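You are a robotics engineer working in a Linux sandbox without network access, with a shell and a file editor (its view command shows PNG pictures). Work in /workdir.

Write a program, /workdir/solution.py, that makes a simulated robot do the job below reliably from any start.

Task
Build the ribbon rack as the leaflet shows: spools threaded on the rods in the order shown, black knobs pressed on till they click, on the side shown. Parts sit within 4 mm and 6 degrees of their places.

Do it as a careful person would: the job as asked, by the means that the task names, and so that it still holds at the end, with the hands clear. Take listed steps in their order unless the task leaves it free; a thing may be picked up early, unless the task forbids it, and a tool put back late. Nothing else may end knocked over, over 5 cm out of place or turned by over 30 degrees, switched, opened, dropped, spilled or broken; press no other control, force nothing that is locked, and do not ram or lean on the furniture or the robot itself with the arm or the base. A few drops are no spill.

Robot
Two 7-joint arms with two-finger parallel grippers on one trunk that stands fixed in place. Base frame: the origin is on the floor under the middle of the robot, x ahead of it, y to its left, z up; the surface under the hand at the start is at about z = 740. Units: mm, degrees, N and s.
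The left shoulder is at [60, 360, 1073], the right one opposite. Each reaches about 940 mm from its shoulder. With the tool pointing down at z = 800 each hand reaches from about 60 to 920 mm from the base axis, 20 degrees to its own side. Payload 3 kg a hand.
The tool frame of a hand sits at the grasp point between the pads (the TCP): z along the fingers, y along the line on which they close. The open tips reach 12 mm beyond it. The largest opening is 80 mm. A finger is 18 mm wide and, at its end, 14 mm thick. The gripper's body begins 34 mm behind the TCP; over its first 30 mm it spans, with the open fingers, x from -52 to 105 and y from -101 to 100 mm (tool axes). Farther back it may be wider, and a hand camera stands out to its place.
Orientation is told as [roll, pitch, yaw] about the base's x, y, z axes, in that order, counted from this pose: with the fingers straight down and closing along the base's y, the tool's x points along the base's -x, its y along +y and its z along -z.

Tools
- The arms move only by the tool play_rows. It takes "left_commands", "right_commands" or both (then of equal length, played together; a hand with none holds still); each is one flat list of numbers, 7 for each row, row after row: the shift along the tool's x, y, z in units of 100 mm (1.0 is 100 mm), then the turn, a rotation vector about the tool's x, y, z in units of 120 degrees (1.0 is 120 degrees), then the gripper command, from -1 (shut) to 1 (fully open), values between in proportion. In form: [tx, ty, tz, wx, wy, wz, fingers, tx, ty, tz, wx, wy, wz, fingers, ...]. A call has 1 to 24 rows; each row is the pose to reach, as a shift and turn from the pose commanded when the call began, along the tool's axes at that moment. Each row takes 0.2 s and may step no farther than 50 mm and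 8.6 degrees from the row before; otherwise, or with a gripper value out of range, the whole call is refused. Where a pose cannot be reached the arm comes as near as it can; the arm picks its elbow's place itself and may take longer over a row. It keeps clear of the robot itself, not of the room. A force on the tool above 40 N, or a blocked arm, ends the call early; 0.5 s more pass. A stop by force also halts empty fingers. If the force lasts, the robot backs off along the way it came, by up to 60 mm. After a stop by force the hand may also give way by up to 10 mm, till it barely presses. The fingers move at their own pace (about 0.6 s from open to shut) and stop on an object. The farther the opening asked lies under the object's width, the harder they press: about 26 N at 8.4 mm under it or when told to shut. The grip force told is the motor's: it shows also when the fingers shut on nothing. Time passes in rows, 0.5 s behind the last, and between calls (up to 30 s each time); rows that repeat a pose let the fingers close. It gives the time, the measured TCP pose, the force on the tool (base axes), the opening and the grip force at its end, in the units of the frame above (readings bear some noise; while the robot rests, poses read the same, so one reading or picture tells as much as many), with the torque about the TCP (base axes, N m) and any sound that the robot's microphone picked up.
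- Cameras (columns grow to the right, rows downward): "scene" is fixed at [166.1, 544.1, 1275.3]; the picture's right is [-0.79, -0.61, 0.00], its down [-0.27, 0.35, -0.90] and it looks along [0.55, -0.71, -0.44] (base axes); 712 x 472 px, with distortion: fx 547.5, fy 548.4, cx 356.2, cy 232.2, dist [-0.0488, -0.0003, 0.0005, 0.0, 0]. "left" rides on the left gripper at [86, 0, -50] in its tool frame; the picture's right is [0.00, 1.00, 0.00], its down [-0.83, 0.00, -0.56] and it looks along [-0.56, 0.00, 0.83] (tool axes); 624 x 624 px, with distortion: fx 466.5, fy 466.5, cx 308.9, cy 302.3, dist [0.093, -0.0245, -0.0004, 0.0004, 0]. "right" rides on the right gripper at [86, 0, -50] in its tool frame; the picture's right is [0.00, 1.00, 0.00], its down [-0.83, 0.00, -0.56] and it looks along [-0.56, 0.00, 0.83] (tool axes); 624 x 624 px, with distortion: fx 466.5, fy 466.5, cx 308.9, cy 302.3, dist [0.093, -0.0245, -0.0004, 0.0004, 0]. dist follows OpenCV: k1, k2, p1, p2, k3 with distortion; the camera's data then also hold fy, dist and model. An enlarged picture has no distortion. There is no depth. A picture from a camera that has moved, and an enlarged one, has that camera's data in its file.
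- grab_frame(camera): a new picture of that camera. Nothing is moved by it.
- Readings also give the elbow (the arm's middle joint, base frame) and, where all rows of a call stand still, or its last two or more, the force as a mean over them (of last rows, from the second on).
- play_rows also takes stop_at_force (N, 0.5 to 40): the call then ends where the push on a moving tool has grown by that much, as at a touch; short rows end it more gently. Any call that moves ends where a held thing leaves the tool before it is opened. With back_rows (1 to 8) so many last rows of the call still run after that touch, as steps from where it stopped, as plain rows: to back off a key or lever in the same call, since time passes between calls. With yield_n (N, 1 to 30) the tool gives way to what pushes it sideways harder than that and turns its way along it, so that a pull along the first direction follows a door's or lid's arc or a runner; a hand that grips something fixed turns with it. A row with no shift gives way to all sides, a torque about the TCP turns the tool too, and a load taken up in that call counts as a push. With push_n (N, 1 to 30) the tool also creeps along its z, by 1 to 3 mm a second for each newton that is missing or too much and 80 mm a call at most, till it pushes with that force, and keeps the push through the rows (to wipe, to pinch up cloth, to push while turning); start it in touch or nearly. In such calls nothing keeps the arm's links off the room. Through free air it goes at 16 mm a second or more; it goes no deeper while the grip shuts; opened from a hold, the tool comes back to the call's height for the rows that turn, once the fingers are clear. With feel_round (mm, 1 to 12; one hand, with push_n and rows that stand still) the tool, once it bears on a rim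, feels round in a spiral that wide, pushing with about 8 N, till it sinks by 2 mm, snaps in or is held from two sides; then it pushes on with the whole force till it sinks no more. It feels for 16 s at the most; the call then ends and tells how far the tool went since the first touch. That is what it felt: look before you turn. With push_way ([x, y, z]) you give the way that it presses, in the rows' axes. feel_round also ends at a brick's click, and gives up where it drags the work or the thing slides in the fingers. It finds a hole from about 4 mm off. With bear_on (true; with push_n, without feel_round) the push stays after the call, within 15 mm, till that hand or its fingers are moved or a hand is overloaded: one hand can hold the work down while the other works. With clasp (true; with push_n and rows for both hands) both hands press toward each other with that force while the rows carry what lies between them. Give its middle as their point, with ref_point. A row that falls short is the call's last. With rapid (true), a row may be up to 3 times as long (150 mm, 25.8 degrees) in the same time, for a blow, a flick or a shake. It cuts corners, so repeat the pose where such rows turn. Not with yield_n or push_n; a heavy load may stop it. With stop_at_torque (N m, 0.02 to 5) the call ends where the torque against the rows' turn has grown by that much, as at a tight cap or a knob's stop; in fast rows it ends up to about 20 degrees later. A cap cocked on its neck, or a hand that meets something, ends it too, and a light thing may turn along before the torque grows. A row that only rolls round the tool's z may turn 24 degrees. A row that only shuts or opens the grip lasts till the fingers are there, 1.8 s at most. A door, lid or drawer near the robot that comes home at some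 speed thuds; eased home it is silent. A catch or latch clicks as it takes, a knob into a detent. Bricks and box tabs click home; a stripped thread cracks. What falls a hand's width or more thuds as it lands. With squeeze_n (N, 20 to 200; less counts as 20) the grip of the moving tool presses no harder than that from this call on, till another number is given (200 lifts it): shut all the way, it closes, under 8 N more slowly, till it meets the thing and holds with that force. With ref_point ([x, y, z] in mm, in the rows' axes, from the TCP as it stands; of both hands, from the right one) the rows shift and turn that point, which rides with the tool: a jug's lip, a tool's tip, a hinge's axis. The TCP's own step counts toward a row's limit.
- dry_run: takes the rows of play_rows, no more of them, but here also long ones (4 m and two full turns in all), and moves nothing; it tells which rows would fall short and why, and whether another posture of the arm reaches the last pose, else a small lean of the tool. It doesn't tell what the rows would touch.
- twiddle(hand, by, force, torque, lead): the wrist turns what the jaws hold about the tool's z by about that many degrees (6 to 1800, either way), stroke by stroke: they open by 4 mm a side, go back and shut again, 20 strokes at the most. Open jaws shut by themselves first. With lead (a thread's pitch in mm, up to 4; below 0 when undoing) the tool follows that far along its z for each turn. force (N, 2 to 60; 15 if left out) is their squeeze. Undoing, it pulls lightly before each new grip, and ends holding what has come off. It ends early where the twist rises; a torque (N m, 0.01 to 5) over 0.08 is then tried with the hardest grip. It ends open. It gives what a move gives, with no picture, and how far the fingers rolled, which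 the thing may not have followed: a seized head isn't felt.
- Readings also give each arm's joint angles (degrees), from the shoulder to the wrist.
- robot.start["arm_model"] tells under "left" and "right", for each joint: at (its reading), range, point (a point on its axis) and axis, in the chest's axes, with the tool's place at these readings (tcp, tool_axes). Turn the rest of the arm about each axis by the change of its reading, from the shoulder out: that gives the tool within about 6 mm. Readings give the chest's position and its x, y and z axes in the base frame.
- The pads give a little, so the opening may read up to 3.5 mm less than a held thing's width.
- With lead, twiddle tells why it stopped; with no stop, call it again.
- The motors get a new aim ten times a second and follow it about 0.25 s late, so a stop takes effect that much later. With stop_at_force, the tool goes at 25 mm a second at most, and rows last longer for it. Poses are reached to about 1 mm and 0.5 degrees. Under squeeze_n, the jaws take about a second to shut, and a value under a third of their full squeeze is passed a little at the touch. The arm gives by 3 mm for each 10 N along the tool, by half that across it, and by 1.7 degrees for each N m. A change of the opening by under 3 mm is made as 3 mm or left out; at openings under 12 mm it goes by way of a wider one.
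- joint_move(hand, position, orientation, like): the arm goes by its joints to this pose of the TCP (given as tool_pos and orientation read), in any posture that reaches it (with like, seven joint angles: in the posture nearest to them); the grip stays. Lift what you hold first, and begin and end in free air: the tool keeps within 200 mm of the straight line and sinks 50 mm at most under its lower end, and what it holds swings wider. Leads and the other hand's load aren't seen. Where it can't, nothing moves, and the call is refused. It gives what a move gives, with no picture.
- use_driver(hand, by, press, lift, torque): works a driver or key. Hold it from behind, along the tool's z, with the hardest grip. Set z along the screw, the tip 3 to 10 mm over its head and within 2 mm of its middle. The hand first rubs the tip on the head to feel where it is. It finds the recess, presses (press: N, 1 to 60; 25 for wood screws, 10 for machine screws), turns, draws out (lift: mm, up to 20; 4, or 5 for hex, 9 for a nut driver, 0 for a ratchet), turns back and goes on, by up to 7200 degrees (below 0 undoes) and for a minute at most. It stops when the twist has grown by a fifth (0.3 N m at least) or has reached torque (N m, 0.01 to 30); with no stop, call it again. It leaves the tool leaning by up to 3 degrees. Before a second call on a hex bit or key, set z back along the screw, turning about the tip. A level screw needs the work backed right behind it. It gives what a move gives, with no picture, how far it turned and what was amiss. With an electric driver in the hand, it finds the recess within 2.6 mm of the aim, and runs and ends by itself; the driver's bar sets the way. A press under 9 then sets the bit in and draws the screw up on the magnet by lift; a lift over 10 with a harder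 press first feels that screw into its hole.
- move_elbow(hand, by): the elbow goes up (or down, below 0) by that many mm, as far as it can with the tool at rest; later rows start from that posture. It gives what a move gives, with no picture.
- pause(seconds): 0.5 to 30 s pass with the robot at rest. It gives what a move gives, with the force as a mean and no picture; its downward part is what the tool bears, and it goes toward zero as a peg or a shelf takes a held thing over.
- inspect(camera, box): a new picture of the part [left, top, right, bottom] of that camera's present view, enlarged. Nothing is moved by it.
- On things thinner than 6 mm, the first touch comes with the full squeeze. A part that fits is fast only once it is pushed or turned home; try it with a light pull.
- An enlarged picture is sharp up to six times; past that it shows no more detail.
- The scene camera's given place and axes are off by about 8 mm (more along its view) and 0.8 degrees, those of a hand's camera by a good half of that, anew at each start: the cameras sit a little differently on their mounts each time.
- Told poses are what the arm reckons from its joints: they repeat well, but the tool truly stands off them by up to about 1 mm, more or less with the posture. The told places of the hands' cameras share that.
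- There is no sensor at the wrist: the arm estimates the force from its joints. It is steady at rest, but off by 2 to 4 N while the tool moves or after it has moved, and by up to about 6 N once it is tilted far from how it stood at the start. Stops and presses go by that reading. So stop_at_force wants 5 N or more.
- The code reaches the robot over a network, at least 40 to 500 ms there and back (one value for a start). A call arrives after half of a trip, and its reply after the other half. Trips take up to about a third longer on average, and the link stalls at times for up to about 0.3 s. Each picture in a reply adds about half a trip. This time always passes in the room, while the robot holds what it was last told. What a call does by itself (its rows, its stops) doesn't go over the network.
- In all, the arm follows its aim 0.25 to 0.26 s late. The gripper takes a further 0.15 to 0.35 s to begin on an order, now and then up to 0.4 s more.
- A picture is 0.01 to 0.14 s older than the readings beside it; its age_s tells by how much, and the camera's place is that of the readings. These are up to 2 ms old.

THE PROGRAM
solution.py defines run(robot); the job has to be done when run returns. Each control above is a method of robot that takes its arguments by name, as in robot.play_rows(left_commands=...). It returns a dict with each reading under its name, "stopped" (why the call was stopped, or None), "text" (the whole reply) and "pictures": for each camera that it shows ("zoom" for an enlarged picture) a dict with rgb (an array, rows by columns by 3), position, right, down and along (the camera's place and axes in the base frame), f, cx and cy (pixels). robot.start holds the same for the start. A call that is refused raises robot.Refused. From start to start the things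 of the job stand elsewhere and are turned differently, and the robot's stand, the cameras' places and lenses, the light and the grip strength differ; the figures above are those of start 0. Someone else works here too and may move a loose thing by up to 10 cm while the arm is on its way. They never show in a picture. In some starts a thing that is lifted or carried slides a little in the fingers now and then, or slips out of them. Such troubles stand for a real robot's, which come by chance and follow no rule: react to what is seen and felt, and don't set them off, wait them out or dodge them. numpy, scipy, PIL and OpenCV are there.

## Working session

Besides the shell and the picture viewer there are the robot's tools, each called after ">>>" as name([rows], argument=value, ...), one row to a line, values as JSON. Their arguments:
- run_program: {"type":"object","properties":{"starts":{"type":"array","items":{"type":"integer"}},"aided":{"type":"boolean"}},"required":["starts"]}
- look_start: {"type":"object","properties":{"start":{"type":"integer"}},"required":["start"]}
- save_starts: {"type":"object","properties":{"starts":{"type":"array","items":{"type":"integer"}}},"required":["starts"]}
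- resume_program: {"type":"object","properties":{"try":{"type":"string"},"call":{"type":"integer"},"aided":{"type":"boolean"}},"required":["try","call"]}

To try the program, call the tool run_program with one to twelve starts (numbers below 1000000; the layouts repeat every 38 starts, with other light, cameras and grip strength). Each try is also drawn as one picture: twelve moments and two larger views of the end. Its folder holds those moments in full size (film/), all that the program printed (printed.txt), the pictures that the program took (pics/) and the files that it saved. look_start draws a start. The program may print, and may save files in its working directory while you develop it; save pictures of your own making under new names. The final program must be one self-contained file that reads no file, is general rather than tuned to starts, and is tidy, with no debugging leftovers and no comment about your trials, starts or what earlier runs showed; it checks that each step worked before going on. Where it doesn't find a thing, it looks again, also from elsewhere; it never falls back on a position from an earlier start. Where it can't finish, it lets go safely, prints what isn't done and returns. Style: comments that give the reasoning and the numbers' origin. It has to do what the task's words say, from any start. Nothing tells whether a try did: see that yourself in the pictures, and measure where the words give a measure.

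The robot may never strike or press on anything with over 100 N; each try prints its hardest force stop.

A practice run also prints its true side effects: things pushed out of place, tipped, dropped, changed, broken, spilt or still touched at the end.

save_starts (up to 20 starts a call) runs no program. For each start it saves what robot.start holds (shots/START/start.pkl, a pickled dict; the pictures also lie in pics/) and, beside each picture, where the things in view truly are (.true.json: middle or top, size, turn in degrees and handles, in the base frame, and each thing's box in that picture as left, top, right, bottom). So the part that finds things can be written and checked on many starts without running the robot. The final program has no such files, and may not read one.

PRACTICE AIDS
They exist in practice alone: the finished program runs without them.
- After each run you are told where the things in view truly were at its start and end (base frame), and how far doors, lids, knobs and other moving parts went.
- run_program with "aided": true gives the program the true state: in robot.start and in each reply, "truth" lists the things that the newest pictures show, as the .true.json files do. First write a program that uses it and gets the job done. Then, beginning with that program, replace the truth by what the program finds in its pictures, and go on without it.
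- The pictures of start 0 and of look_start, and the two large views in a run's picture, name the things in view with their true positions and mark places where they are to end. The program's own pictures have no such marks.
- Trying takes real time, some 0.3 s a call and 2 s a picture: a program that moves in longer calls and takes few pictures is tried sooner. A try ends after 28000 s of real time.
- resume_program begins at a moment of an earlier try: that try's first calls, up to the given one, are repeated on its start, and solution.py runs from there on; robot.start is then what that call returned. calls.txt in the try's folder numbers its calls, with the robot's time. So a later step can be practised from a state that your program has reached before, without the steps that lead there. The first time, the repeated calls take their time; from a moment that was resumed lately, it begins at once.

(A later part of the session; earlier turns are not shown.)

```bash
cd /workdir && cat src/p1_geometry.py src/p2_kit.py src/p3_arm.py
```

```text
"""Builds the ribbon rack of the leaflet with two arms and their hand cameras.

The leaflet's steps: 1 the base, 2 two sides into its slots, 3 two cross rails
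into the sides' seats, 4 the upper rod, 5 the lower rod.  Each rod is threaded
where it stands in its holder, closed with a black knob, and laid in the notches
with the knob on the right, seen from the rack's low end.

Every step goes the same way: find the part by fitting its edges to a picture,
choose a grip that the arm can make at both ends of the way without touching
anything, look at how the part lies in the fingers, set it in by feel, and look
at the result.  Units are mm, degrees and N; a pose is a 4 x 4 matrix.
"""
import itertools
from collections import namedtuple

import cv2
import numpy as np
from scipy.optimize import linear_sum_assignment
from scipy.sparse.csgraph import dijkstra
from scipy.spatial import ConvexHull
from scipy.spatial.transform import Rotation


class Trouble(Exception):
    """An attempt went wrong; the caller may look again and retry."""


class OutOfReach(Trouble):
    """No grip serves; the part, or what it goes into, has to be moved first."""


class Dropped(Trouble):
    """A held part has left the fingers."""


# --------------------------------------------------------------------------
# Poses and convex solids
# --------------------------------------------------------------------------

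X_AXIS, Y_AXIS, Z_AXIS = np.eye(3)
FINGERS_DOWN = np.diag([-1.0, 1.0, -1.0, 1.0])      # the tool at orientation [0, 0, 0]


def unit(v):
    return v / (np.linalg.norm(v, axis=-1, keepdims=True) + 1e-12)


def shift(x=0.0, y=0.0, z=0.0):
    T = np.eye(4)
    T[:3, 3] = x, y, z
    return T


def axis_rotation(axis, angle):
    """Rotation matrices about the x, y or z axis (0, 1, 2), for one angle or many (radians)."""
    i, j = (axis + 1) % 3, (axis + 2) % 3
    R = np.zeros(np.shape(angle) + (3, 3))
    R[..., axis, axis] = 1
    R[..., i, i] = R[..., j, j] = np.cos(angle)
    R[..., j, i] = np.sin(angle)
    R[..., i, j] = -R[..., j, i]
    return R


def pose(R, p=(0, 0, 0)):
    T = shift(*p)
    T[:3, :3] = R
    return T


def turn(axis, degrees):
    return pose(axis_rotation('xyz'.index(axis), np.radians(degrees)))


def twist(six):
    """The pose made of a shift and a rotation vector in degrees."""
    return pose(Rotation.from_rotvec(six[3:6], degrees=True).as_matrix(), six[:3])


def untwist(T):
    return np.r_[T[:3, 3], Rotation.from_matrix(T[:3, :3]).as_rotvec(degrees=True)]


def inv(T):
    return pose(T[:3, :3].T, -T[:3, 3] @ T[:3, :3])


def carry(T, points):
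    return np.asarray(points, float) @ T[:3, :3].T + T[:3, 3]


def raised(T, height):
    return shift(z=height) @ T


def heading(v):
    return np.degrees(np.arctan2(v[1], v[0]))


def angle_between(a, b):
    return np.degrees(np.arccos(np.clip(unit(a) @ unit(b), -1, 1)))


def wrap(degrees, period=360):
    return (degrees + period / 2) % period - period / 2


def flat_pose(x, y, z, yaw):
    return shift(x, y, z) @ turn('z', yaw)


def axis_pose(p, axis):
    """A pose at p whose z is the given axis and whose x is level."""
    z = unit(np.asarray(axis, float))
    x = unit(np.cross(Z_AXIS, z)) if abs(z[2]) < 0.9999 else unit(X_AXIS - z[0] * z)
    return pose(np.c_[x, np.cross(z, x), z], p)


def hand_pose(p, yaw, lean=0.0):
    """Fingers down at p, the camera behind them as seen along yaw.

    A positive lean swings the fingers forward, which lowers the camera.
    """
    return flat_pose(*p, yaw) @ turn('y', -lean) @ FINGERS_DOWN


def box(xs, ys, zs):
    return np.array(list(itertools.product(xs, ys, zs)), float)


def ring(radius, z, count=16):
    a = np.arange(count) * 2 * np.pi / count
    return np.c_[radius * np.cos(a), radius * np.sin(a), np.full(count, float(z))]


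def lathe(*profile):
    return np.vstack([ring(r, z) for r, z in profile])


class Solid:
    """The convex hull of some points, kept as the planes that bound it."""

    def __init__(self, corners):
        hull = ConvexHull(corners)
        self.corners, self.faces = np.asarray(corners, float), hull.simplices
        planes = np.unique(hull.equations.round(5) + 0.0, axis=0)
        self.normals, self.offsets = planes[:, :3], planes[:, 3]
        self.middle = (self.corners.min(0) + self.corners.max(0)) / 2
        self.radius = np.linalg.norm(self.corners - self.middle, axis=1).max()

    def distance(self, points):
        """How far the points lie outside; near an edge this errs on the small side."""
        return (self.normals @ points.T + self.offsets[:, None]).max(0)

    def blocks(self, eye, points, grow=0.0):
        """Which of the lines from the eye to the points pass through the solid."""
        start = self.normals @ eye + self.offsets - grow
        rate = (points - eye) @ self.normals.T + 1e-9
        at = -start / rate
        enter = np.where(rate < 0, at, 0).max(1)
        leave = np.where(rate > 0, at, 1).min(1)
        return np.maximum(enter, 0) < np.minimum(leave, 1)

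    def skin(self, spacing):
        """Points that cover the surface about so far apart."""
        found = [self.corners]
        for a, b, c in self.corners[self.faces]:
            n = int(2 * max(map(np.linalg.norm, (a - b, b - c, c - a))) / spacing) + 1
            i, j = np.triu_indices(n + 1)
            found.append(a + np.outer(i, b - a) / n + np.outer(j - i, c - a) / n)
        found = np.vstack(found)
        first = np.unique(np.round(found / spacing), axis=0, return_index=True)[1]
        return np.vstack([self.corners, found[first]])


# --------------------------------------------------------------------------
# The kit and the room.  All sizes were measured in enlarged pictures.
# --------------------------------------------------------------------------

BENCH_Z, MAT_Z = 740.0, 749.0
# The mat's frame: its origin lies on the mat midway between the sides' stands,
# x points to the back wall, y to the left.
MAT_X, MAT_Y = (-236.0, 104.0), (-377.5, 379.5)
BENCH_FRONT = -285.0
STANDS = (138.0, -138.0)                       # y of the stands that hold the sides
HOLDERS = ((-180.0, 110.0), (-180.0, -110.0))  # the blocks in which the rods stand

# The base's frame, which is the rack's: x toward the tall end, y to the left.
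SLOT_Y, SLOT_FLOOR, BASE_TOP = 62.25, 4.0, 18.0
# A side's upper outline as (x, height over its foot).  The rail seats are 13 wide
# and 8 deep; the rods' notches are U-shaped and widen at the mouth.
SIDE_OUTLINE = [(-90, 45), (-82.5, 45), (-82.5, 37), (-69.5, 37), (-69.5, 45), (-62, 45),
                (-49, 66), (-41, 66), (-37.5, 61), (-37.5, 49), (-34.5, 44), (-25.5, 44),
                (-22.5, 49), (-22.5, 61), (-19, 66), (-8, 70), (9, 111), (19, 111),
                (22.5, 106), (22.5, 94), (25.5, 89), (34.5, 89), (37.5, 94), (37.5, 106),
                (41, 111), (51, 113), (62, 125), (69.5, 125), (69.5, 117), (82.5, 117),
                (82.5, 125), (90, 125)]
# Where a rail's underside and a rod's axis come to lie, as (x, z) in the rack's frame.
# A rail's own notches are 6 deep.
RAIL_PLACES = {'front': (-76.0, SLOT_FLOOR + 37 - 6), 'rear': (76.0, SLOT_FLOOR + 117 - 6)}
ROD_PLACES = {'upper': (30.0, SLOT_FLOOR + 95), 'lower': (-30.0, SLOT_FLOOR + 50)}
# The leaflet's order, from the rod's wooden head to the black knob.
SPOOL_ORDER = {'upper': ('blue', 'purple', 'pink', 'white', 'black'),
               'lower': ('red', 'orange', 'yellow', 'green', 'teal')}

# Turned parts as (radius, z).  A knob is shaped like the rod's own head; z runs from
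# its closed end to the flange with the socket.
KNOB_PROFILE = [(0, 0), (9, 0), (12, 2.5), (12, 12.5), (7, 14.5), (7, 28.5), (11, 30.5),
                (11, 32), (0, 32)]
ROD_PROFILE = KNOB_PROFILE[:-1] + [(5, 32), (5, 144.5), (3.5, 146), (0, 146)]
KNOB_LENGTH, ROD_LENGTH = 32.0, 146.0
LOADED_LENGTH = 167.0          # knob home: the two necks then lie as far apart as the slots
SPOOL_RADIUS, SPOOL_HEIGHT = 28.0, 20.0
SPOOL_RINGS = (6.1, 11.1, 22.8, 28.0)   # hole, card, coloured label, card


def side_slab(x0, x1, *tops):
    """A convex piece of a side between x0 and x1 under the given upper corners."""
    return [(x, y, z) for x, z in ((x0, 0), (x1, 0), *tops) for y in (-6, 6)]


def heap(*outline):
    """A crumpled cloth beside the mat: low at its hem, higher within."""
    middle = np.mean(outline, 0)
    return [(*(middle + (corner - middle) * size), z) for corner in outline
            for size, z in ((1, -20), (1, 8), (0.75, 35))]


SOLIDS = {kind: [Solid(corners) for corners in pieces] for kind, pieces in {
    'base': [box((-102, 102), (-85, 85), (0, BASE_TOP))],
    'side': [side_slab(-90, -62, (-90, 45), (-62, 45)),
             side_slab(-62, -8, (-62, 45), (-49, 66), (-8, 70)),
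             side_slab(-8, 51, (-8, 70), (9, 111), (51, 113)),
             side_slab(51, 90, (51, 113), (62, 125), (90, 125))],
    'rail': [box((-80, 80), (-6, 6), (0, 20))],
    'spool': [lathe((SPOOL_RADIUS, -10), (SPOOL_RADIUS, 10))],
    'knob': [lathe(*KNOB_PROFILE[1:5]), lathe(*KNOB_PROFILE[4:6]), lathe(*KNOB_PROFILE[5:8])],
    'rod': [lathe(*ROD_PROFILE[1:5]), lathe(*ROD_PROFILE[4:6]), lathe(*ROD_PROFILE[5:8]),
            lathe(*ROD_PROFILE[8:11])],
    'loaded rod': [lathe((12, 0), (12, LOADED_LENGTH)),
                   lathe((SPOOL_RADIUS + 1, 32), (SPOOL_RADIUS + 1, 135))],
    'stand': [box((-99, 99), (-17.3, 17.3), (0, 12))],
    'holder': [box((-24, 24), (-24, 24), (0, 9))],
    'mat': [box(MAT_X, MAT_Y, (-30, 0))],
    'bench': [box((-900, 300), (-900, 900), (-60, BENCH_Z - MAT_Z))],
    'room': [box((102, 300), (-475, 475), (76, 106)),                    # the leaflet's ledge
             [(x, y, z) for x, z in ((121, 100), (193, 390), (300, 390), (300, 100))
              for y in (-475, 475)],                                     # leaflets
             box((195, 300), (-600, 600), (-60, 900)),                   # back wall
             box((0, 300), (-600, 600), (515, 900)),                     # shelf with its lamp
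             box((-340, 300), (-900, -565), (-60, 1200)),                # cabinet
             box((-340, 300), (565, 900), (-60, 1200))],                 # left wall
    'unseen': [box((-260, 120), (-420, 420), (-60, 160))],
    'cloths': [heap((-105, 452), (-65, 402), (50, 422), (90, 490), (75, 560), (-40, 600)),
               heap((-95, -390), (-30, -387), (25, -397), (62, -415), (72, -450), (40, -570),
                    (-230, -570), (-230, -440))],
}.items()}
# The mat as it is laid out at the start.
SOLIDS['layout'] = [Solid(solid.corners + (0, y, 0))
                    for solid in SOLIDS['side'] + SOLIDS['stand'] for y in STANDS]
SKINS = {kind: np.vstack([solid.skin(6) for solid in SOLIDS[kind]])
         for kind in ('side', 'rail', 'spool', 'knob', 'loaded rod')}


class Thing:
    """Something whose shape is known, with its pose as last seen."""

    def __init__(self, kind, at, name=None):
        self.kind, self.name = kind, name or kind
        self.carrier = None      # what it has been built on to, and moves with
        self.place = at          # its pose on the carrier, or else in the room

    @property
    def at(self):
        return self.carrier.at @ self.place if self.carrier else self.place

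    @at.setter
    def at(self, T):
        self.place = inv(self.carrier.at) @ T if self.carrier else T

    def join(self, carrier, place):
        self.carrier, self.place = carrier, place

    @property
    def solids(self):
        return SOLIDS[self.kind]

    @property
    def middle(self):
        corners = np.vstack([solid.corners for solid in self.solids])
        return carry(self.at, (corners.min(0) + corners.max(0)) / 2)


def clearance(points, radii, things, enough=40.0):
    """The smallest gap between some balls (radius 0 for points) and the things."""
    middle = (points.min(0) + points.max(0)) / 2
    spread = np.linalg.norm(points.max(0) - middle) + np.max(radii)
    gap = enough
    for thing in things:
        back, local = inv(thing.at), None
        centre = carry(back, middle)
        for solid in thing.solids:
            if (solid.normals @ centre + solid.offsets).max() - spread < gap:
                local = carry(back, points) if local is None else local
                gap = min(gap, (solid.distance(local) - radii).min())
    return gap


# --------------------------------------------------------------------------
# An arm: its shape, its postures and its moves
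# --------------------------------------------------------------------------

# The links with all joints at zero, as arm_model gives them: shoulder to elbow,
# elbow to wrist, wrist to TCP.  The joints turn about z, y, z, y, z, y, z.
UPPER_ARM = np.array([82.5, 0, 316])
FOREARM = np.array([-82.5, 0, 384])
WRIST_TO_TCP = np.array([-88.0, 0, 207])
LEAST_ELBOW_BEND = 38      # at 27 degrees the arm is stretched and loses a direction
LIMIT_MARGIN = 4

# The hand in the tool's frame, from the robot's description and pictures of the hand.
SOLIDS['finger'] = [
    Solid(box((-9, 9), (0, 14), (-7, 12))),
    Solid(np.vstack([box((-9, 9), (4, 14), (-7,)), box((-11, 11), (4, 26), (-24, -34))]))]
FINGER_SKIN = np.vstack([solid.skin(4) for solid in SOLIDS['finger']])
SOLIDS['hand'] = [Solid(corners) for corners in (
    np.vstack([box((-21, 21), (-101, 101), (-34,)), box((-32, 32), (-103, 103), (-80, -126))]),
    box((-52, -20), (-19, 19), (-41, -84)),
    [(x, y, z) for x, z in ((106, -50), (92, -44), (73, -62), (86, -84), (108, -70), (25, -104),
                            (25, -86)) for y in (-18, 18)])]
HAND_SKIN = np.vstack([solid.skin(8) for solid in SOLIDS['hand']])
# The camera in the tool's frame: x to the picture's right, y down, z along its view.
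CAMERA = shift(86, 0, -50) @ turn('y', -34.2) @ turn('z', 90)
OPEN = 80.0
HAND_BALLS = 5
TRUNK_FRONT = 130.0


def finger_skin(gap):
    right = FINGER_SKIN + [0, gap / 2, 0]
    return np.vstack([right, right * [1, -1, 1]])


def hand_things(tool, gap):
    """The two fingers and the hand's body."""
    return ([Thing('finger', tool @ turn('z', half) @ shift(y=gap / 2)) for half in (0, 180)]
            + [Thing('hand', tool)])


def hand_clearance(tool, gap, things):
    return min(clearance(carry(tool, skin), 0, things) for skin in (finger_skin(gap), HAND_SKIN))


class Link:
    """Passes calls on to the robot and keeps the sounds that come with any reply."""

    def __init__(self, robot):
        self.robot, self.start, self.Refused = robot, robot.start, robot.Refused
        self.heard = []

    def call(self, name, **arguments):
        reply = getattr(self.robot, name)(**arguments)
        if reply.get('heard'):
            self.heard.append(str(reply['heard']))
        return reply


class Arm:
    def __init__(self, robot, side):
        self.robot, self.side = robot, side
        model = robot.start['arm_model'][side]
        self.shoulder = np.add(robot.start['chest position'], model['point'][0])
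        self.limits = np.array(model['range'])
        sign = np.sign(model['axis'][0][2])      # the left arm's z joints count the other way
        self.signs = np.array([sign, 1, sign, 1, sign, 1, sign])
        self.note(robot.start)
        self.asked_gap = OPEN
        self.held = None             # the thing in the fingers
        self.in_hand = None          # its pose in the tool's frame
        self.held_gap = 0.0          # the opening when the fingers had shut on it
        self.grip = None             # the grip by which it was taken
        self.mount = np.zeros(6)     # how the camera truly sits against its told place
        self.offsets = []            # the TCP as pictures tell it, less the TCP as moves tell it
        self.outward = np.sign(self.shoulder[1])
        self.parked = self.posture_over(300 * self.outward)

    # ---- readings

    def note(self, reading, aim=None):
        """Rows count from the last aim; where that was not reached, from the hand's own pose."""
        self.reading = reading
        R = Rotation.from_euler('xyz', reading[self.side + '_orientation'], degrees=True)
        self.tool = pose(R.as_matrix(), reading[self.side + '_tool_pos']) @ FINGERS_DOWN
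        short = reading['stopped'] or any('out of reach' in key for key in reading)
        self.aim = self.tool if aim is None or short else aim

    @property
    def joints(self):
        return np.array(self.reading[self.side + '_joint angles'])

    @property
    def gap(self):
        return self.reading[self.side + '_finger_gap']

    @property
    def force(self):
        return np.array(self.reading[self.side + '_force'])

    def check_grip(self):
        """The fingers shut further when what they held has gone."""
        if self.held and self.gap < self.held_gap - 5:
            raise Dropped(f'the {self.held.name} has slipped out of the {self.side} hand')

    # ---- kinematics

    def links(self, joints):
        """The tool's pose, and each joint's frame and a point on its axis."""
        frames, R = [], np.eye(3)
        for i, angle in enumerate(np.radians(joints * self.signs)):
            R = R @ axis_rotation(1 if i % 2 else 2, angle)
            frames.append(R)
        elbow = self.shoulder + frames[2] @ UPPER_ARM
        wrist = elbow + frames[3] @ FOREARM
        tcp = wrist + frames[5] @ WRIST_TO_TCP
        return pose(R, tcp), frames, np.array([self.shoulder] * 3 + [elbow, wrist, wrist, tcp])

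    def balls(self, joints):
        """The tool's pose, and balls (centres, radii) that cover the arm and, last, the hand."""
        tool, frames, points = self.links(joints)
        elbow, wrist = points[3], points[4]
        # The forearm's last third is a plate beside the wrist; a grip stands off the flange.
        parts = [(elbow, frames[3], [(0, 0, 0, 80), (-82, 0, 60, 65), (-82, 0, 140, 62)]),
                 (wrist, frames[4], [(0, -20, -180, 62), (0, -65, -120, 52), (0, -75, -60, 52),
                                     (0, -75, 0, 55), (0, 0, 0, 60)]),
                 (tool[:3, 3], tool[:3, :3], [(0, 0, -140, 50), (0, 0, -180, 50), (0, 0, -220, 54),
                                              (0, 0, -245, 50), (0, -65, -135, 32)]),
                 (tool[:3, 3], tool[:3, :3], [(0, -60, -80, 65), (0, 60, -80, 65), (0, 0, -80, 65),
                                              (80, 0, -70, 40), (0, 0, -10, 65)])]
        centres = np.vstack([p + np.array(balls)[:, :3] @ R.T for p, R, balls in parts])
        return tool, centres, np.concatenate([np.array(balls)[:, 3] for _, _, balls in parts])

    def within_limits(self, joints):
        return ((joints > self.limits[:, 0] + LIMIT_MARGIN).all(-1)
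                & (joints < self.limits[:, 1] - LIMIT_MARGIN).all(-1)
                & (joints[..., 3] > LEAST_ELBOW_BEND))

    def awkwardness(self, joints):
        """Low for an upright elbow, far from the joints' ends and from singular postures."""
        def short(value, wanted):
            return np.clip(1 - value / wanted, 0, None) ** 2
        room = np.minimum(joints - self.limits[:, 0], self.limits[:, 1] - joints)
        return (4 * short(room, 25).sum(-1) + 4 * short(joints[..., 3] - 27, 35)
                + 4 * short(np.abs(joints[..., 5]), 30)
                + (joints[..., 2] / 70) ** 2 + (joints[..., 4] / 160) ** 2)

    def postures(self, tool):
        """All postures that reach the pose, the least awkward first.

        With the last joint fixed the wrist's place is known, which gives the elbow's bend;
        the other joints follow in closed form, in two ways each for wrist and shoulder.
        """
        q7 = np.radians(np.arange(*self.limits[6], 1.5)) * self.signs[6]
        R6 = tool[:3, :3] @ axis_rotation(2, -q7)
        reach = tool[:3, 3] - R6 @ WRIST_TO_TCP - self.shoulder
        upper, fore = np.linalg.norm(UPPER_ARM), np.linalg.norm(FOREARM)
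        straight = np.radians(angle_between(UPPER_ARM, FOREARM))
        with np.errstate(invalid='ignore'):
            q4 = straight + np.arccos(((reach ** 2).sum(1) - upper ** 2 - fore ** 2) / (2 * upper * fore))
            in4 = axis_rotation(1, -q4) @ UPPER_ARM + FOREARM
            in6 = np.einsum('nji,nj->ni', R6, reach)
            first = np.arcsin(-in6[:, 1] / in4[:, 0])
        found = []
        for q5, flip in itertools.product((first, np.pi - first), (1, -1)):
            q6 = np.arctan2(in4[:, 0] * np.cos(q5), in4[:, 2]) - np.arctan2(in6[:, 0], in6[:, 2])
            R3 = R6 @ axis_rotation(1, -q6) @ axis_rotation(2, -q5) @ axis_rotation(1, -q4)
            q1 = np.arctan2(flip * R3[:, 1, 2], flip * R3[:, 0, 2])
            q2 = flip * np.arccos(np.clip(R3[:, 2, 2], -1, 1))
            q3 = np.arctan2(flip * R3[:, 2, 1], -flip * R3[:, 2, 0])
            found.append(np.c_[wrap(np.degrees(np.c_[q1, q2, q3, q4, q5, q6])), np.degrees(q7)])
        found = np.vstack(found) * self.signs
        found = found[self.within_limits(found)]
        return found[np.argsort(self.awkwardness(found))]

    def posture_over(self, y):
        """A resting posture: the hand at this y, drawn back above the bench's front edge."""
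        return self.postures(hand_pose((450, y, 1030), 0))[0]

    def choices(self, tool, near, count=5):
        """A few postures for the pose that differ well, easy ones near the given one first."""
        found = self.postures(tool)
        found = found[np.argsort(self.awkwardness(found) + (((found - near) / 150) ** 2).sum(1))]
        for _ in range(count):
            if len(found):
                yield found[0]
                found = found[np.abs(found - found[0]).max(1) > 20]

    def follow(self, joints, goal):
        """The posture in which straight rows from these joints arrive, or None.

        The robot's own solver moves the joints about as little as it can, and so does this.
        """
        for _ in range(40):
            tool, frames, points = self.links(joints)
            error = untwist(inv(tool) @ goal)
            size = max(np.linalg.norm(error[:3]) / 30, np.linalg.norm(error[3:]) / 8)
            if size < 0.005:
                return joints if self.within_limits(joints) else None
            axes = np.array([R[:, 1 if i % 2 else 2] for i, R in enumerate(frames)])
            axes *= self.signs[:, None]
            rates = np.c_[np.radians(np.cross(axes, tool[:3, 3] - points)) @ tool[:3, :3],
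                          axes @ tool[:3, :3]]
            step = np.linalg.lstsq(rates.T, error / max(size, 1), rcond=None)[0]
            joints = joints + step / max(np.abs(step).max() / 10, 1)
        return None

    # ---- moves

    def play(self, goal, step=45.0, turn_step=8.0, rest=0, **options):
        """Straight rows to a pose.  Returns why the robot stopped early, or None."""
        while True:
            way = untwist(inv(self.aim) @ goal)
            count = int(max(np.linalg.norm(way[:3]) / step, np.linalg.norm(way[3:]) / turn_step)) + 1
            now = min(count, 24 - rest)
            parts = list(range(1, now + 1)) + [now] * rest
            rows = [[*(way[:3] * k / count / 100), *(way[3:] * k / count / 120),
                     2 * self.asked_gap / OPEN - 1] for k in parts]
            before = self.tool
            self.note(self.robot.call(
                'play_rows', **{self.side + '_commands': np.ravel(rows).tolist()}, **options),
                self.aim @ twist(way * now / count))
            log('  rows', self.side, self.tool[:3, 3].round(1), 'err', untwist(inv(goal) @ self.tool).round(1), 'F', self.force, 'gap', self.gap, self.joints.round().astype(int), options or '', extras(self.reading))  #DBG
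            self.check_grip()
            if self.reading['stopped'] or now == count:
                return self.reading['stopped']
            if np.abs(untwist(inv(before) @ self.tool)).max() < 1:
                return 'out of reach'

    def glide(self, goal, **options):
        """A straight move that is meant to touch nothing."""
        stopped = self.play(goal, **options)
        if stopped or np.linalg.norm(self.tool[:3, 3] - goal[:3, 3]) > 8:
            raise Trouble(f'the {self.side} hand did not get through: {stopped or "out of reach"}')

    def set_fingers(self, gap):
        """Only the fingers move; such a row lasts till they are there."""
        self.asked_gap = float(np.clip(gap, 0, OPEN))
        self.note(self.robot.call(
            'play_rows', **{self.side + '_commands': [0.0] * 6 + [2 * self.asked_gap / OPEN - 1]}), self.aim)
        log('  fingers', self.side, gap, '->', self.gap, 'grip', self.reading[self.side + '_grasp_force'], 'F', self.force, extras(self.reading))  #DBG

    def wait(self, seconds):
        self.note(self.robot.call('pause', seconds=seconds), self.aim)

    def look(self):
        """A picture from the hand's camera; an enlarged one is free of distortion."""
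        reply = self.robot.call('inspect', camera=self.side, box=[0, 0, 624, 624])
        picture = reply['pictures']['zoom']
        # The camera's told pose is finer than the tool's, but stands off it by a fixed bit.
        axes = Rotation.from_matrix(np.c_[picture['right'], picture['down'], picture['along']])
        seen = pose(axes.as_matrix(), picture['position']) @ inv(CAMERA)
        self.offsets.append(seen[:3, 3] - self.reading[self.side + '_tool_pos'])
        self.tool = shift(*-np.median(self.offsets, 0)) @ seen
        save_view(self, reply)  #DBG
        return View(self, picture)

    def swing(self, joints):
        """A move by the joints to a posture.  Tells whether the robot took it on."""
        tool = self.links(joints)[0]
        R = Rotation.from_matrix((tool @ FINGERS_DOWN)[:3, :3])
        try:
            self.note(self.robot.call(
                'joint_move', hand=self.side, position=tool[:3, 3].tolist(),
                orientation=R.as_euler('xyz', degrees=True).tolist(), like=joints.tolist()), tool)
        except self.robot.Refused:
            log('  swing REFUSED', self.side, joints.round())  #DBG
            return False
        log('  swing', self.side, self.tool[:3, 3].round(1), 'err', untwist(inv(tool) @ self.tool).round(1), 'gap', self.gap, self.joints.round().astype(int), 'dq', np.abs(self.joints - joints).max().round(1), 't', self.reading['t'], extras(self.reading))  #DBG
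        self.check_grip()
        if self.reading['stopped']:
            raise Trouble(f'the {self.side} arm was stopped: {self.reading["stopped"]}')
        return True
```

```bash
cd /workdir && cat src/p4_vision.py src/p5_ways.py
```

```text
# --------------------------------------------------------------------------
# Seeing: a known shape is found by laying its edges on those of a picture
# --------------------------------------------------------------------------

def loop(corners):
    return list(zip(corners, corners[1:] + corners[:1]))


def rectangle(xs, ys, z):
    return loop([(xs[0], ys[0], z), (xs[1], ys[0], z), (xs[1], ys[1], z), (xs[0], ys[1], z)])


def board(outline):
    """The edges of a board 12 thick that is sawn to this outline, midway on their bevels."""
    faces = [loop([(x, y, z) for x, z in outline]) for y in (-5.7, 5.7)]
    return faces[0] + faces[1] + [((x, -5.7, z), (x, 5.7, z)) for x, z in outline]


def circles(rings):
    """Short chords stand for circles; they are set out so that their middles lie on them."""
    lines = []
    for radius, z in rings:
        count = int(12 + 1.5 * radius)
        lines += loop(list(ring(radius / np.cos(np.pi / count), z, count)))
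    return lines


def sampled(lines, spacing):
    """Points along the lines, and the lines' directions there."""
    points, directions = [], []
    for a, b in np.array(lines, float):
        count = max(int(np.linalg.norm(b - a) / spacing), 1)
        points.append(a + np.outer((np.arange(count) + 0.5) / count, b - a))
        directions.append(np.tile(unit(b - a), (count, 1)))
    return np.vstack(points), np.vstack(directions)


PROFILES = {'knob': KNOB_PROFILE[1:-1], 'rod': ROD_PROFILE[1:-1],
            'spool': [(SPOOL_RADIUS, -10), (SPOOL_RADIUS, 10)],
            'loaded rod': (KNOB_PROFILE[1:-1] + [(SPOOL_RADIUS, z) for z in range(33, 134, 20)]
                           + [(r, LOADED_LENGTH - z) for r, z in KNOB_PROFILE[-2:0:-1]])}
EDGES = {
    'layout': sampled(rectangle(MAT_X, MAT_Y, 0)
                      + sum((rectangle((x - 24, x + 24), (y - 24, y + 24), 9) for x, y in HOLDERS), []) * 3
                      + sum((rectangle((-99, 99), (y - 17.3, y + 17.3), 12) for y in STANDS), [])
                      + [np.add(line, (0, y, 0)) for line in board(SIDE_OUTLINE) for y in STANDS], 8),
    'base': sampled(sum((rectangle((-102, 102), (-85, 85), z) for z in (0, BASE_TOP)), [])
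                    + sum((rectangle((-90.5, 90.5), (y - 6.5, y + 6.5), BASE_TOP)
                           for y in (-SLOT_Y, SLOT_Y)), []), 4),
    'side': sampled(board([(90, 13), (-90, 13)] + SIDE_OUTLINE), 3),
    # Long straight edges are everywhere, so a rail's ends count threefold.
    'rail': sampled([line for line in board([(-80, 0), (80, 0), (80, 20), (-80, 20)])
                     for _ in range(3 if line[0][0] == line[1][0] else 1)], 3),
    'spool': sampled(circles((r, z) for r in SPOOL_RINGS for z in (-10, 10)), 9),
    'knob': sampled(circles(PROFILES['knob']), 9),
    'rod': sampled(circles(PROFILES['rod']), 9),
    'loaded rod': sampled(circles(PROFILES['loaded rod']), 9),
}


def flanks(profile, eye):
    """The straight parts of a turned thing's outline, as seen from the eye (in its frame)."""
    lines = []
    for (r0, z0), (r1, z1) in zip(profile, profile[1:]):
        if abs(z1 - z0) > 4:
            grazing = (r0 + (r1 - r0) * (eye[2] - z0) / (z1 - z0)) / (np.hypot(*eye[:2]) + 1e-9)
            for sign in (1, -1):
                a = np.arctan2(eye[1], eye[0]) + sign * np.arccos(np.clip(grazing, -1, 1))
                lines.append([(r * np.cos(a), r * np.sin(a), z) for r, z in ((r0, z0), (r1, z1))])
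    return sampled(lines, 2)


class View:
    """A picture from a hand's camera."""

    def __init__(self, arm, picture):
        self.arm, self.tool = arm, arm.tool
        self.f, self.centre = picture['f'], np.array([picture['cx'], picture['cy']])
        self.image = cv2.GaussianBlur(np.float32(picture['rgb']), (0, 0), 0.8)
        self.size = np.array(self.image.shape[1::-1])
        self.fingers = hand_things(self.tool, arm.gap)[:2]

    @property
    def pose(self):
        return self.tool @ CAMERA @ twist(self.arm.mount)

    def project(self, points):
        local = carry(inv(self.pose), points)
        return local[..., :2] / np.maximum(local[..., 2:], 1e-3) * self.f + self.centre

    def colours(self, pixels, image=None):
        """The picture's colours at a table of pixel positions."""
        return cv2.remap(self.image if image is None else image, np.float32(pixels), None,
                         cv2.INTER_LINEAR, borderMode=cv2.BORDER_REPLICATE)

    def colour(self, points):
        """The median colour of some points in the room."""
        return np.median(self.colours(self.project(points)[None])[0], 0)

    def hidden(self, points, things, grow):
        """Which points lie behind one of the things."""
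        eye, found = self.pose[:3, 3], np.zeros(len(points), bool)
        rays = unit(points - eye)
        for thing in things:
            back = inv(thing.at)
            for solid in thing.solids:
                miss = np.linalg.norm(np.cross(rays, carry(thing.at, solid.middle) - eye), axis=1)
                near = np.flatnonzero((miss < solid.radius + 3 * abs(grow)) & ~found)
                if len(near):
                    found[near] = solid.blocks(carry(back, eye), carry(back, points[near]), grow)
        return found

    def shows(self, points, things=()):
        """Which points are in the picture and not behind the fingers or these things."""
        pixels = self.project(points)
        inside = ((pixels > 6) & (pixels < self.size - 7)).all(1)
        # Stop short of the points, so that what they rest on does not count as hiding them.
        short = points[inside] + 4 * unit(self.pose[:3, 3] - points[inside])
        inside[inside] = ~self.hidden(short, [*self.fingers, *things], 0.8)
        return inside


class Edges:
    """The edges of a thing that a view should show, and where the picture has them."""

    def __init__(self, view, thing, others):
        self.view, self.thing = view, thing
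        eye = view.pose[:3, 3]
        points, directions = EDGES[thing.kind]
        if thing.kind in PROFILES:
            more = flanks(PROFILES[thing.kind], carry(inv(thing.at), eye))
            points, directions = np.vstack([points, more[0]]), np.vstack([directions, more[1]])
        world, along = carry(thing.at, points), directions @ thing.at[:3, :3].T
        rays = unit(world - eye)
        across = np.cross(rays, along)
        keep = np.linalg.norm(across, axis=1) > 0.25           # not seen end-on
        keep &= ~view.hidden(world - rays, [thing], -0.45 if thing.kind in ('side', 'rail') else -0.15)
        if thing.kind == 'knob':       # black on black: only its outline can be seen
            beside = [view.hidden(world + 50 * rays + side * unit(across), [thing], 0)
                      for side in (1, -1)]
            keep &= ~(beside[0] & beside[1])
        self.share = keep.sum()
        keep &= view.shows(world, [other for other in others if other is not thing])
        self.share = keep.sum() / max(self.share, 1)           # how much of it is in view
        self.points = points[keep]
        step = unit(view.project(world + 0.1 * along) - view.project(world))[keep]
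        self.normals = step[:, ::-1] * [1, -1]
        for rider in others:           # what is built on the base helps to place it
            if rider.carrier is thing and thing.kind == 'base':
                more = Edges(view, rider, others)
                self.points = np.vstack([self.points, carry(rider.place, more.points)])
                self.normals = np.vstack([self.normals, more.normals])
        self.found = self.pixels
        self.weights = np.zeros(len(self.points))

    @property
    def pixels(self):
        return self.view.project(carry(self.thing.at, self.points))

    @property
    def misses(self):
        """How far the picture's edges lie from the thing's, in pixels."""
        return ((self.found - self.pixels) * self.normals).sum(1)

    def rates(self, frame):
        """Pixels that each edge moves per mm or degree that the thing moves in this frame."""
        camera, world = self.view.pose, carry(self.thing.at, self.points)
        local = carry(inv(camera), world)
        slope = (self.normals * local[:, :2]).sum(1) / local[:, 2]
        pull = np.c_[self.normals, -slope] * self.view.f / local[:, 2:] @ camera[:3, :3].T
        return np.c_[pull @ frame[:3, :3],
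                     np.radians(np.cross(world - frame[:3, 3], pull)) @ frame[:3, :3]]

    def contrast(self, reach):
        """Across each edge, pixel by pixel: the step in colour as a share of the brightness."""
        lines = self.pixels[:, None] + self.normals[:, None] * np.arange(-reach - 1, reach + 2)[:, None]
        along = self.normals[:, None, ::-1] * [1.5, -1.5]
        left, middle, right = (self.view.colours(lines + k * along) for k in (-1, 0, 1))
        mean = (left + middle + right) / 3
        step = np.linalg.norm(mean[:, 2:] - mean[:, :-2], axis=2)
        step -= 0.5 * np.linalg.norm(left - right, axis=2)[:, 1:-1]     # an edge that runs another way
        return np.maximum(step, 0) / (mean.mean((1, 2))[:, None] + 40)

    def match(self, reach):
        """Pair each edge with the picture's nearest strong one."""
        steps = self.contrast(reach + 1)
        before, here, after = steps[:, :-2], steps[:, 1:-1], steps[:, 2:]
        offsets = np.arange(-reach, reach + 1)
        merit = np.sqrt(here) * np.exp(-(offsets / reach) ** 2) * (here >= before) * (here > after)
        best = np.arange(len(steps)), merit.argmax(1)
        fine = (after - before)[best] / (2 * np.maximum(2 * here - before - after, 1e-6)[best])
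        self.found = self.pixels + self.normals * (offsets[best[1]] + np.clip(fine, -0.5, 0.5))[:, None]
        self.weights = (merit[best] > 0) * np.clip((here[best] - 0.03) / 0.07, 0, 1)

    @property
    def support(self):
        """The share of the edges that the picture bears out, to 0.6 mm or a pixel and a bit."""
        if len(self.points) < 12:
            return 0.0
        pixels_per_mm = self.view.f / np.linalg.norm(self.thing.middle - self.view.pose[:3, 3])
        return np.mean(self.weights * (np.abs(self.misses) < max(1.2, 0.6 * pixels_per_mm)))


class Guess:
    """Where a thing is thought to be, give or take (x, y, z, and turns about them).

    The spread counts along the given frame's axes; by default along the thing's own, about
    its middle.
    """

    def __init__(self, thing, spread, frame=None):
        self.thing, self.spread = thing, np.array(spread, float)
        self.frame = pose(thing.at[:3, :3], thing.middle) if frame is None else frame
        self.relative = inv(self.frame) @ thing.at
        self.change = np.zeros(6)

    @property
    def moved_frame(self):
        return shift(*(self.frame[:3, :3] @ self.change[:3])) @ self.frame

    def move(self, by):
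        self.change = self.change + by
        self.thing.at = self.frame @ twist(self.change) @ self.relative


MOUNT_SPREAD = np.array([5, 5, 5, 0.6, 0.6, 0.6])      # as the robot's description gives it


def adjust(guesses, matches, arm=None):
    """Least squares: move the things, and the arm's camera if given, onto the matched edges."""
    spread = np.concatenate([guess.spread for guess in guesses] + [MOUNT_SPREAD] * (arm is not None))
    columns = {guess.thing: 6 * i for i, guess in enumerate(guesses)}
    for _ in range(4 if arm is None else 12):
        state = np.concatenate([g.change for g in guesses] + ([arm.mount] if arm else []))
        normal, right = np.diag(spread ** -2.0), -state / spread ** 2
        for edges in matches:
            at = columns[edges.thing]
            rates = np.zeros((len(edges.points), len(spread)))
            rates[:, at:at + 6] = edges.rates(guesses[at // 6].moved_frame)
            if arm:
                rates[:, -6:] = -edges.rates(edges.view.pose)
            misses = edges.misses
            # Stray edges count little; neighbouring points err alike, hence 1.5 pixels.
            scale = max(0.5, 1.5 * np.median(np.abs(misses)))
            weighted = rates.T * edges.weights / (1 + (misses / scale) ** 2) / 1.5 ** 2
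            normal, right = normal + weighted @ rates, right + weighted @ misses
        step = np.linalg.solve(normal, right)
        for i, guess in enumerate(guesses):
            guess.move(step[6 * i:6 * i + 6])
        if arm:
            arm.mount = arm.mount + step[-6:]


def search(guess, edges):
    """Try random moves within the guess's spread, ever more finely around the best."""
    rates = edges.rates(guess.moved_frame)
    blur = np.sqrt(((rates * guess.spread) ** 2).sum(1).mean())
    reach = int(min(3 * blur + 4, 150))
    steps = edges.contrast(reach)
    steps = np.float32(steps / (steps + 0.15))
    moves, width = np.zeros((1, 6)), guess.spread
    random = np.random.default_rng(0)
    while blur > 1:
        blur /= 2.5
        soft = cv2.GaussianBlur(steps, (0, 1), max(blur / 3, 0.5))
        moves = np.vstack([moves, moves[random.integers(len(moves), size=2500)]
                           + random.normal(size=(2500, 6)) * width])
        at = np.clip(np.rint(moves @ rates.T) + reach, 0, 2 * reach).astype(int)
        merit = soft[np.arange(len(soft)), at].mean(1) - 0.004 * ((moves / guess.spread) ** 2).sum(1)
        moves, width = moves[np.argsort(-merit)[:40]], width / 2.5
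    guess.move(moves[0])


def fit(thing, view, others, spread, frame=None):
    """Move the thing to where the view shows it, and return its matched edges."""
    guess = Guess(thing, spread, frame)
    for reach in (None, 5, 3, 2):
        edges = Edges(view, thing, others)
        if len(edges.points) < 12:
            break
        if reach is None:
            search(guess, edges)
        else:
            edges.match(reach)
            adjust([guess], [edges])
    return edges


class Plan:
    """A view redrawn from above at one level, over the part of the bench that it shows."""
    CELL = 1.5

    def __init__(self, view, level, known=()):
        eye = view.pose[:3, 3]
        coarse = np.stack(np.meshgrid(np.arange(400, 940, 3.0), np.arange(-640, 560, 3.0), [level],
                                      indexing='ij'), -1)[:, :, 0]
        # What is known already is left out, down to the mat.
        deep = eye + (coarse - eye) * (eye[2] - MAT_Z) / (eye[2] - level)
        clear = view.shows(deep.reshape(-1, 3), known).reshape(coarse.shape[:2])
        left, top, width, height = cv2.boundingRect(cv2.dilate(np.uint8(clear), np.ones((21, 21))))
        part = slice(top, top + max(height, 1)), slice(left, left + max(width, 1))
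        self.clear = clear[part].repeat(2, 0).repeat(2, 1)
        cells = np.dstack([*np.indices(self.clear.shape), np.zeros(self.clear.shape)])
        self.points = coarse[top, left] + self.CELL * cells
        pixels_per_cell = self.CELL * view.f / abs(eye[2] - level)
        self.image = view.colours(view.project(self.points),
                                  cv2.GaussianBlur(view.image, (0, 0), 0.3 * pixels_per_cell))

    def likely_places(self, kind, top, yaws, count):
        """Where the edges of a thing's upper face, at this height in its frame, fit best.

        An edge is written as a complex number with twice its direction, so that a plain
        correlation rewards edges that run the right way and punishes those across.
        """
        shade = np.log(self.image + 25)
        slope = cv2.Sobel(shade, cv2.CV_32F, 0, 1) + 1j * cv2.Sobel(shade, cv2.CV_32F, 1, 0)
        field = -(slope ** 2).sum(2)
        field *= self.clear / (np.abs(field) + 0.25)
        field = cv2.GaussianBlur(np.float32(np.dstack([field.real, field.imag])), (0, 0), 0.8)
        points, directions = EDGES[kind]
        upper = np.abs(points[:, 2] - top) < (7 if kind == 'layout' else 0.1)
        half = int(np.hypot(*points[:, :2].T).max() / self.CELL) + 2
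        merits = []
        for yaw in yaws:
            R = turn('z', yaw)
            at = np.rint(carry(R, points[upper])[:, :2] / self.CELL).astype(int) + half
            way = (carry(R, directions[upper])[:, :2] @ [1, 1j]) ** 2
            pattern = np.zeros((2 * half + 1, 2 * half + 1, 2), np.float32)
            np.add.at(pattern, tuple(at.T), np.c_[way.real, way.imag] / upper.sum())
            merits.append(sum(cv2.filter2D(field[..., k], -1, pattern[..., k],
                                           borderType=cv2.BORDER_CONSTANT) for k in (0, 1)))
        merit, turns = np.max(merits, 0), np.argmax(merits, 0)
        peaks = np.argwhere((merit == cv2.dilate(merit, np.ones((13, 13)))) & (merit > 0.05))
        peaks = sorted(map(tuple, peaks), key=lambda peak: -merit[peak])[:count]
        return [flat_pose(*(self.points[peak] - [0, 0, top]), yaws[turns[peak]]) for peak in peaks]

    def dark_spots(self):
        """The middles of dark patches that are wide enough for a knob, the widest first."""
        brightness = self.image.max(2)
        dark = np.uint8(self.clear & (brightness < 0.55 * np.median(brightness)))
        width = cv2.GaussianBlur(cv2.distanceTransform(dark, cv2.DIST_L2, 3), (0, 0), 2) * self.CELL
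        spots = []
        while width.max() > 4:
            peak = np.unravel_index(width.argmax(), width.shape)
            spots.append(self.points[peak])
            width[np.linalg.norm(self.points - spots[-1], axis=2) < 26] = 0
        return spots


# --------------------------------------------------------------------------
# Ways through the room
# --------------------------------------------------------------------------

# Roughly how far the hand travels per degree of each joint.
JOINT_LEVERS = np.array([14, 14, 10, 10, 6, 6, 3])
TRAVEL_GAP = 18.0      # the gap kept on the way, where the way's ends have that much


def camera_pose(target, distance, yaw, slant):
    """The tool's pose that has the camera look at the target, slant degrees off straight down."""
    T = hand_pose((0, 0, 0), yaw, slant - 34.2)
    return shift(*(target - carry(T @ CAMERA, (0, 0, distance)))) @ T


class Ways:
    """Knows what stands where, and takes the arms past it."""

    def __init__(self, robot):
        self.robot = Link(robot)
        self.arms = [Arm(self.robot, 'left'), Arm(self.robot, 'right')]
        self.parts = []
        # Till the mat is seen, keep clear of the room wherever the robot may stand in it.
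        self.furniture = [Thing(kind, flat_pose(725, y, MAT_Z, 0))
                          for y in (-150, 70) for kind in ('room', 'unseen')]
        self.random = np.random.default_rng(0)

    def things(self, *but):
        return [thing for thing in self.furniture + self.parts
                if thing not in but and not any(thing is arm.held for arm in self.arms)]

    def other(self, arm):
        return self.arms[arm is self.arms[0]]

    def arm_gap(self, arm, joints, things, other_joints=None):
        """The arm's gap to the things, to the trunk and to the other arm."""
        _, centres, radii = arm.balls(joints)
        other = self.other(arm)
        _, its_centres, its_radii = other.balls(other.joints if other_joints is None else other_joints)
        between = np.linalg.norm(centres[:, None] - its_centres, axis=2) - radii[:, None] - its_radii
        links, hand = slice(0, -HAND_BALLS), slice(-HAND_BALLS, None)
        return min(clearance(centres[links], radii[links], things), between.min(),
                   (centres[hand, 0] - radii[hand]).min() - TRUNK_FRONT)

    def gap_at(self, arm, joints, things):
        """The gap around the arm, its hand and what that holds."""
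        tool = arm.links(joints)[0]
        gap = min(self.arm_gap(arm, joints, things), hand_clearance(tool, arm.gap, things))
        if arm.held:
            gap = min(gap, clearance(carry(tool @ arm.in_hand, SKINS[arm.held.kind]), 0, things))
        return gap

    def is_free(self, arm, start, goal, things, margin):
        """Is the way free along which the joints turn evenly from one posture to the other?"""
        length, done = np.abs(goal - start) @ JOINT_LEVERS, 0.0
        while done < length:
            gap = self.gap_at(arm, start + (goal - start) * done / length, things)
            if gap < margin:
                return False
            done += gap - margin + 10
        return True

    def route(self, arm, goal):
        """Postures that lead to the goal: directly, over the top, or by random detours."""
        things, start = self.things(), arm.joints
        margin = min(TRAVEL_GAP, *(self.gap_at(arm, q, things) - 3 for q in (start, goal)))
        if self.is_free(arm, start, goal, things, margin):
            return [goal]

        def lifts(joints):
            tool = arm.links(joints)[0]
            moved = (arm.follow(joints, shift(-back, 0, up) @ tool)
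                     for back, up in ((0, 60), (30, 130), (60, 200), (120, 120), (140, 250)))
            return [q for q in moved if q is not None]

        stops = [start, goal] + lifts(start) + lifts(goal) + lifts((start + goal) / 2)
        known = {}
        for _ in range(8):
            stops = stops[:2] + [q for q in stops[2:] if arm.within_limits(q)
                                 and self.gap_at(arm, q, things) > margin]
            lengths = np.abs(np.array(stops)[:, None] - stops) @ JOINT_LEVERS + 150
            while True:      # check only those stretches that the shortest way would use
                before = dijkstra(lengths, indices=1, return_predecessors=True)[1]
                if before[0] < 0:
                    break
                way = [0]
                while way[-1] != 1:
                    way.append(before[way[-1]])
                for i, j in zip(way, way[1:]):
                    if (i, j) not in known:
                        known[i, j] = known[j, i] = self.is_free(arm, stops[i], stops[j], things, margin)
                    if not known[i, j]:
                        lengths[i, j] = lengths[j, i] = np.inf
                        break
                else:
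                    return [stops[i] for i in way[1:]]
            mixes = self.random.dirichlet([1, 1, 1], 12) @ [start, goal, arm.parked]
            stops += list(mixes + self.random.normal(0, 12, mixes.shape))
        raise Trouble(f'no free way for the {arm.side} arm')

    def travel(self, arm, goal):
        """Take the arm to a posture."""
        for stop in self.route(arm, goal):
            start = arm.joints
            # In short stretches joint_move has no cause to leave the way that was checked.
            count = int(np.abs(stop - start) @ JOINT_LEVERS / 1500) + 1
            for k in range(1, count + 1):
                joints = start + (stop - start) * k / count
                if np.abs(joints - arm.joints).max() > 0.5 and not arm.swing(joints):
                    self.creep(arm, joints)

    def creep(self, arm, goal):
        """Trace a way by straight rows; joint_move refuses some ends near the edge of reach."""
        start, things = arm.joints, self.things()
        count = int(np.abs(goal - start) @ JOINT_LEVERS / 250) + 1
        for k in range(1, count + 1):
            tool = arm.links(start + (goal - start) * k / count)[0]
            joints = arm.follow(arm.joints, tool)
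            if joints is None or self.gap_at(arm, joints, things) < 2:
                raise Trouble(f'the {arm.side} arm finds no way on')
            arm.glide(tool, step=25)

    def get_clear(self, arm):
        """Draw the hand back, or lift what it holds, if it is close to something."""
        things = self.things()
        best, way = min(self.gap_at(arm, arm.joints, things), 12), None
        for length in (15, 30, 50, 75):
            lifted = raised(arm.tool, length)
            for goal in [lifted] if arm.held else [arm.tool @ shift(z=-length), lifted]:
                joints = arm.follow(arm.joints, goal)
                gap = -np.inf if joints is None else min(self.gap_at(arm, joints, things), 12)
                if gap > best:
                    best, way = gap, goal
        if way is not None:
            arm.play(way, step=15, stop_at_force=20)

    def free_posture(self, arm, tool):
        """A posture for this pose that touches nothing and is near the present one, or None."""
        things = self.things()
        for joints in arm.choices(tool, arm.joints):
            if self.gap_at(arm, joints, things) > 10:
                return joints
        return None

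    def go_to(self, arm, poses, alone=True):
        """Go to the first of these poses that can be reached.  Tells whether there was one."""
        if alone:
            self.park(self.other(arm))
        for tool in poses:
            joints = self.free_posture(arm, tool)
            if joints is not None:
                self.travel(arm, joints)
                return True
        return False

    def park(self, arm):
        if np.abs(arm.joints - arm.parked).max() > 10:
            self.travel(arm, arm.parked)
```

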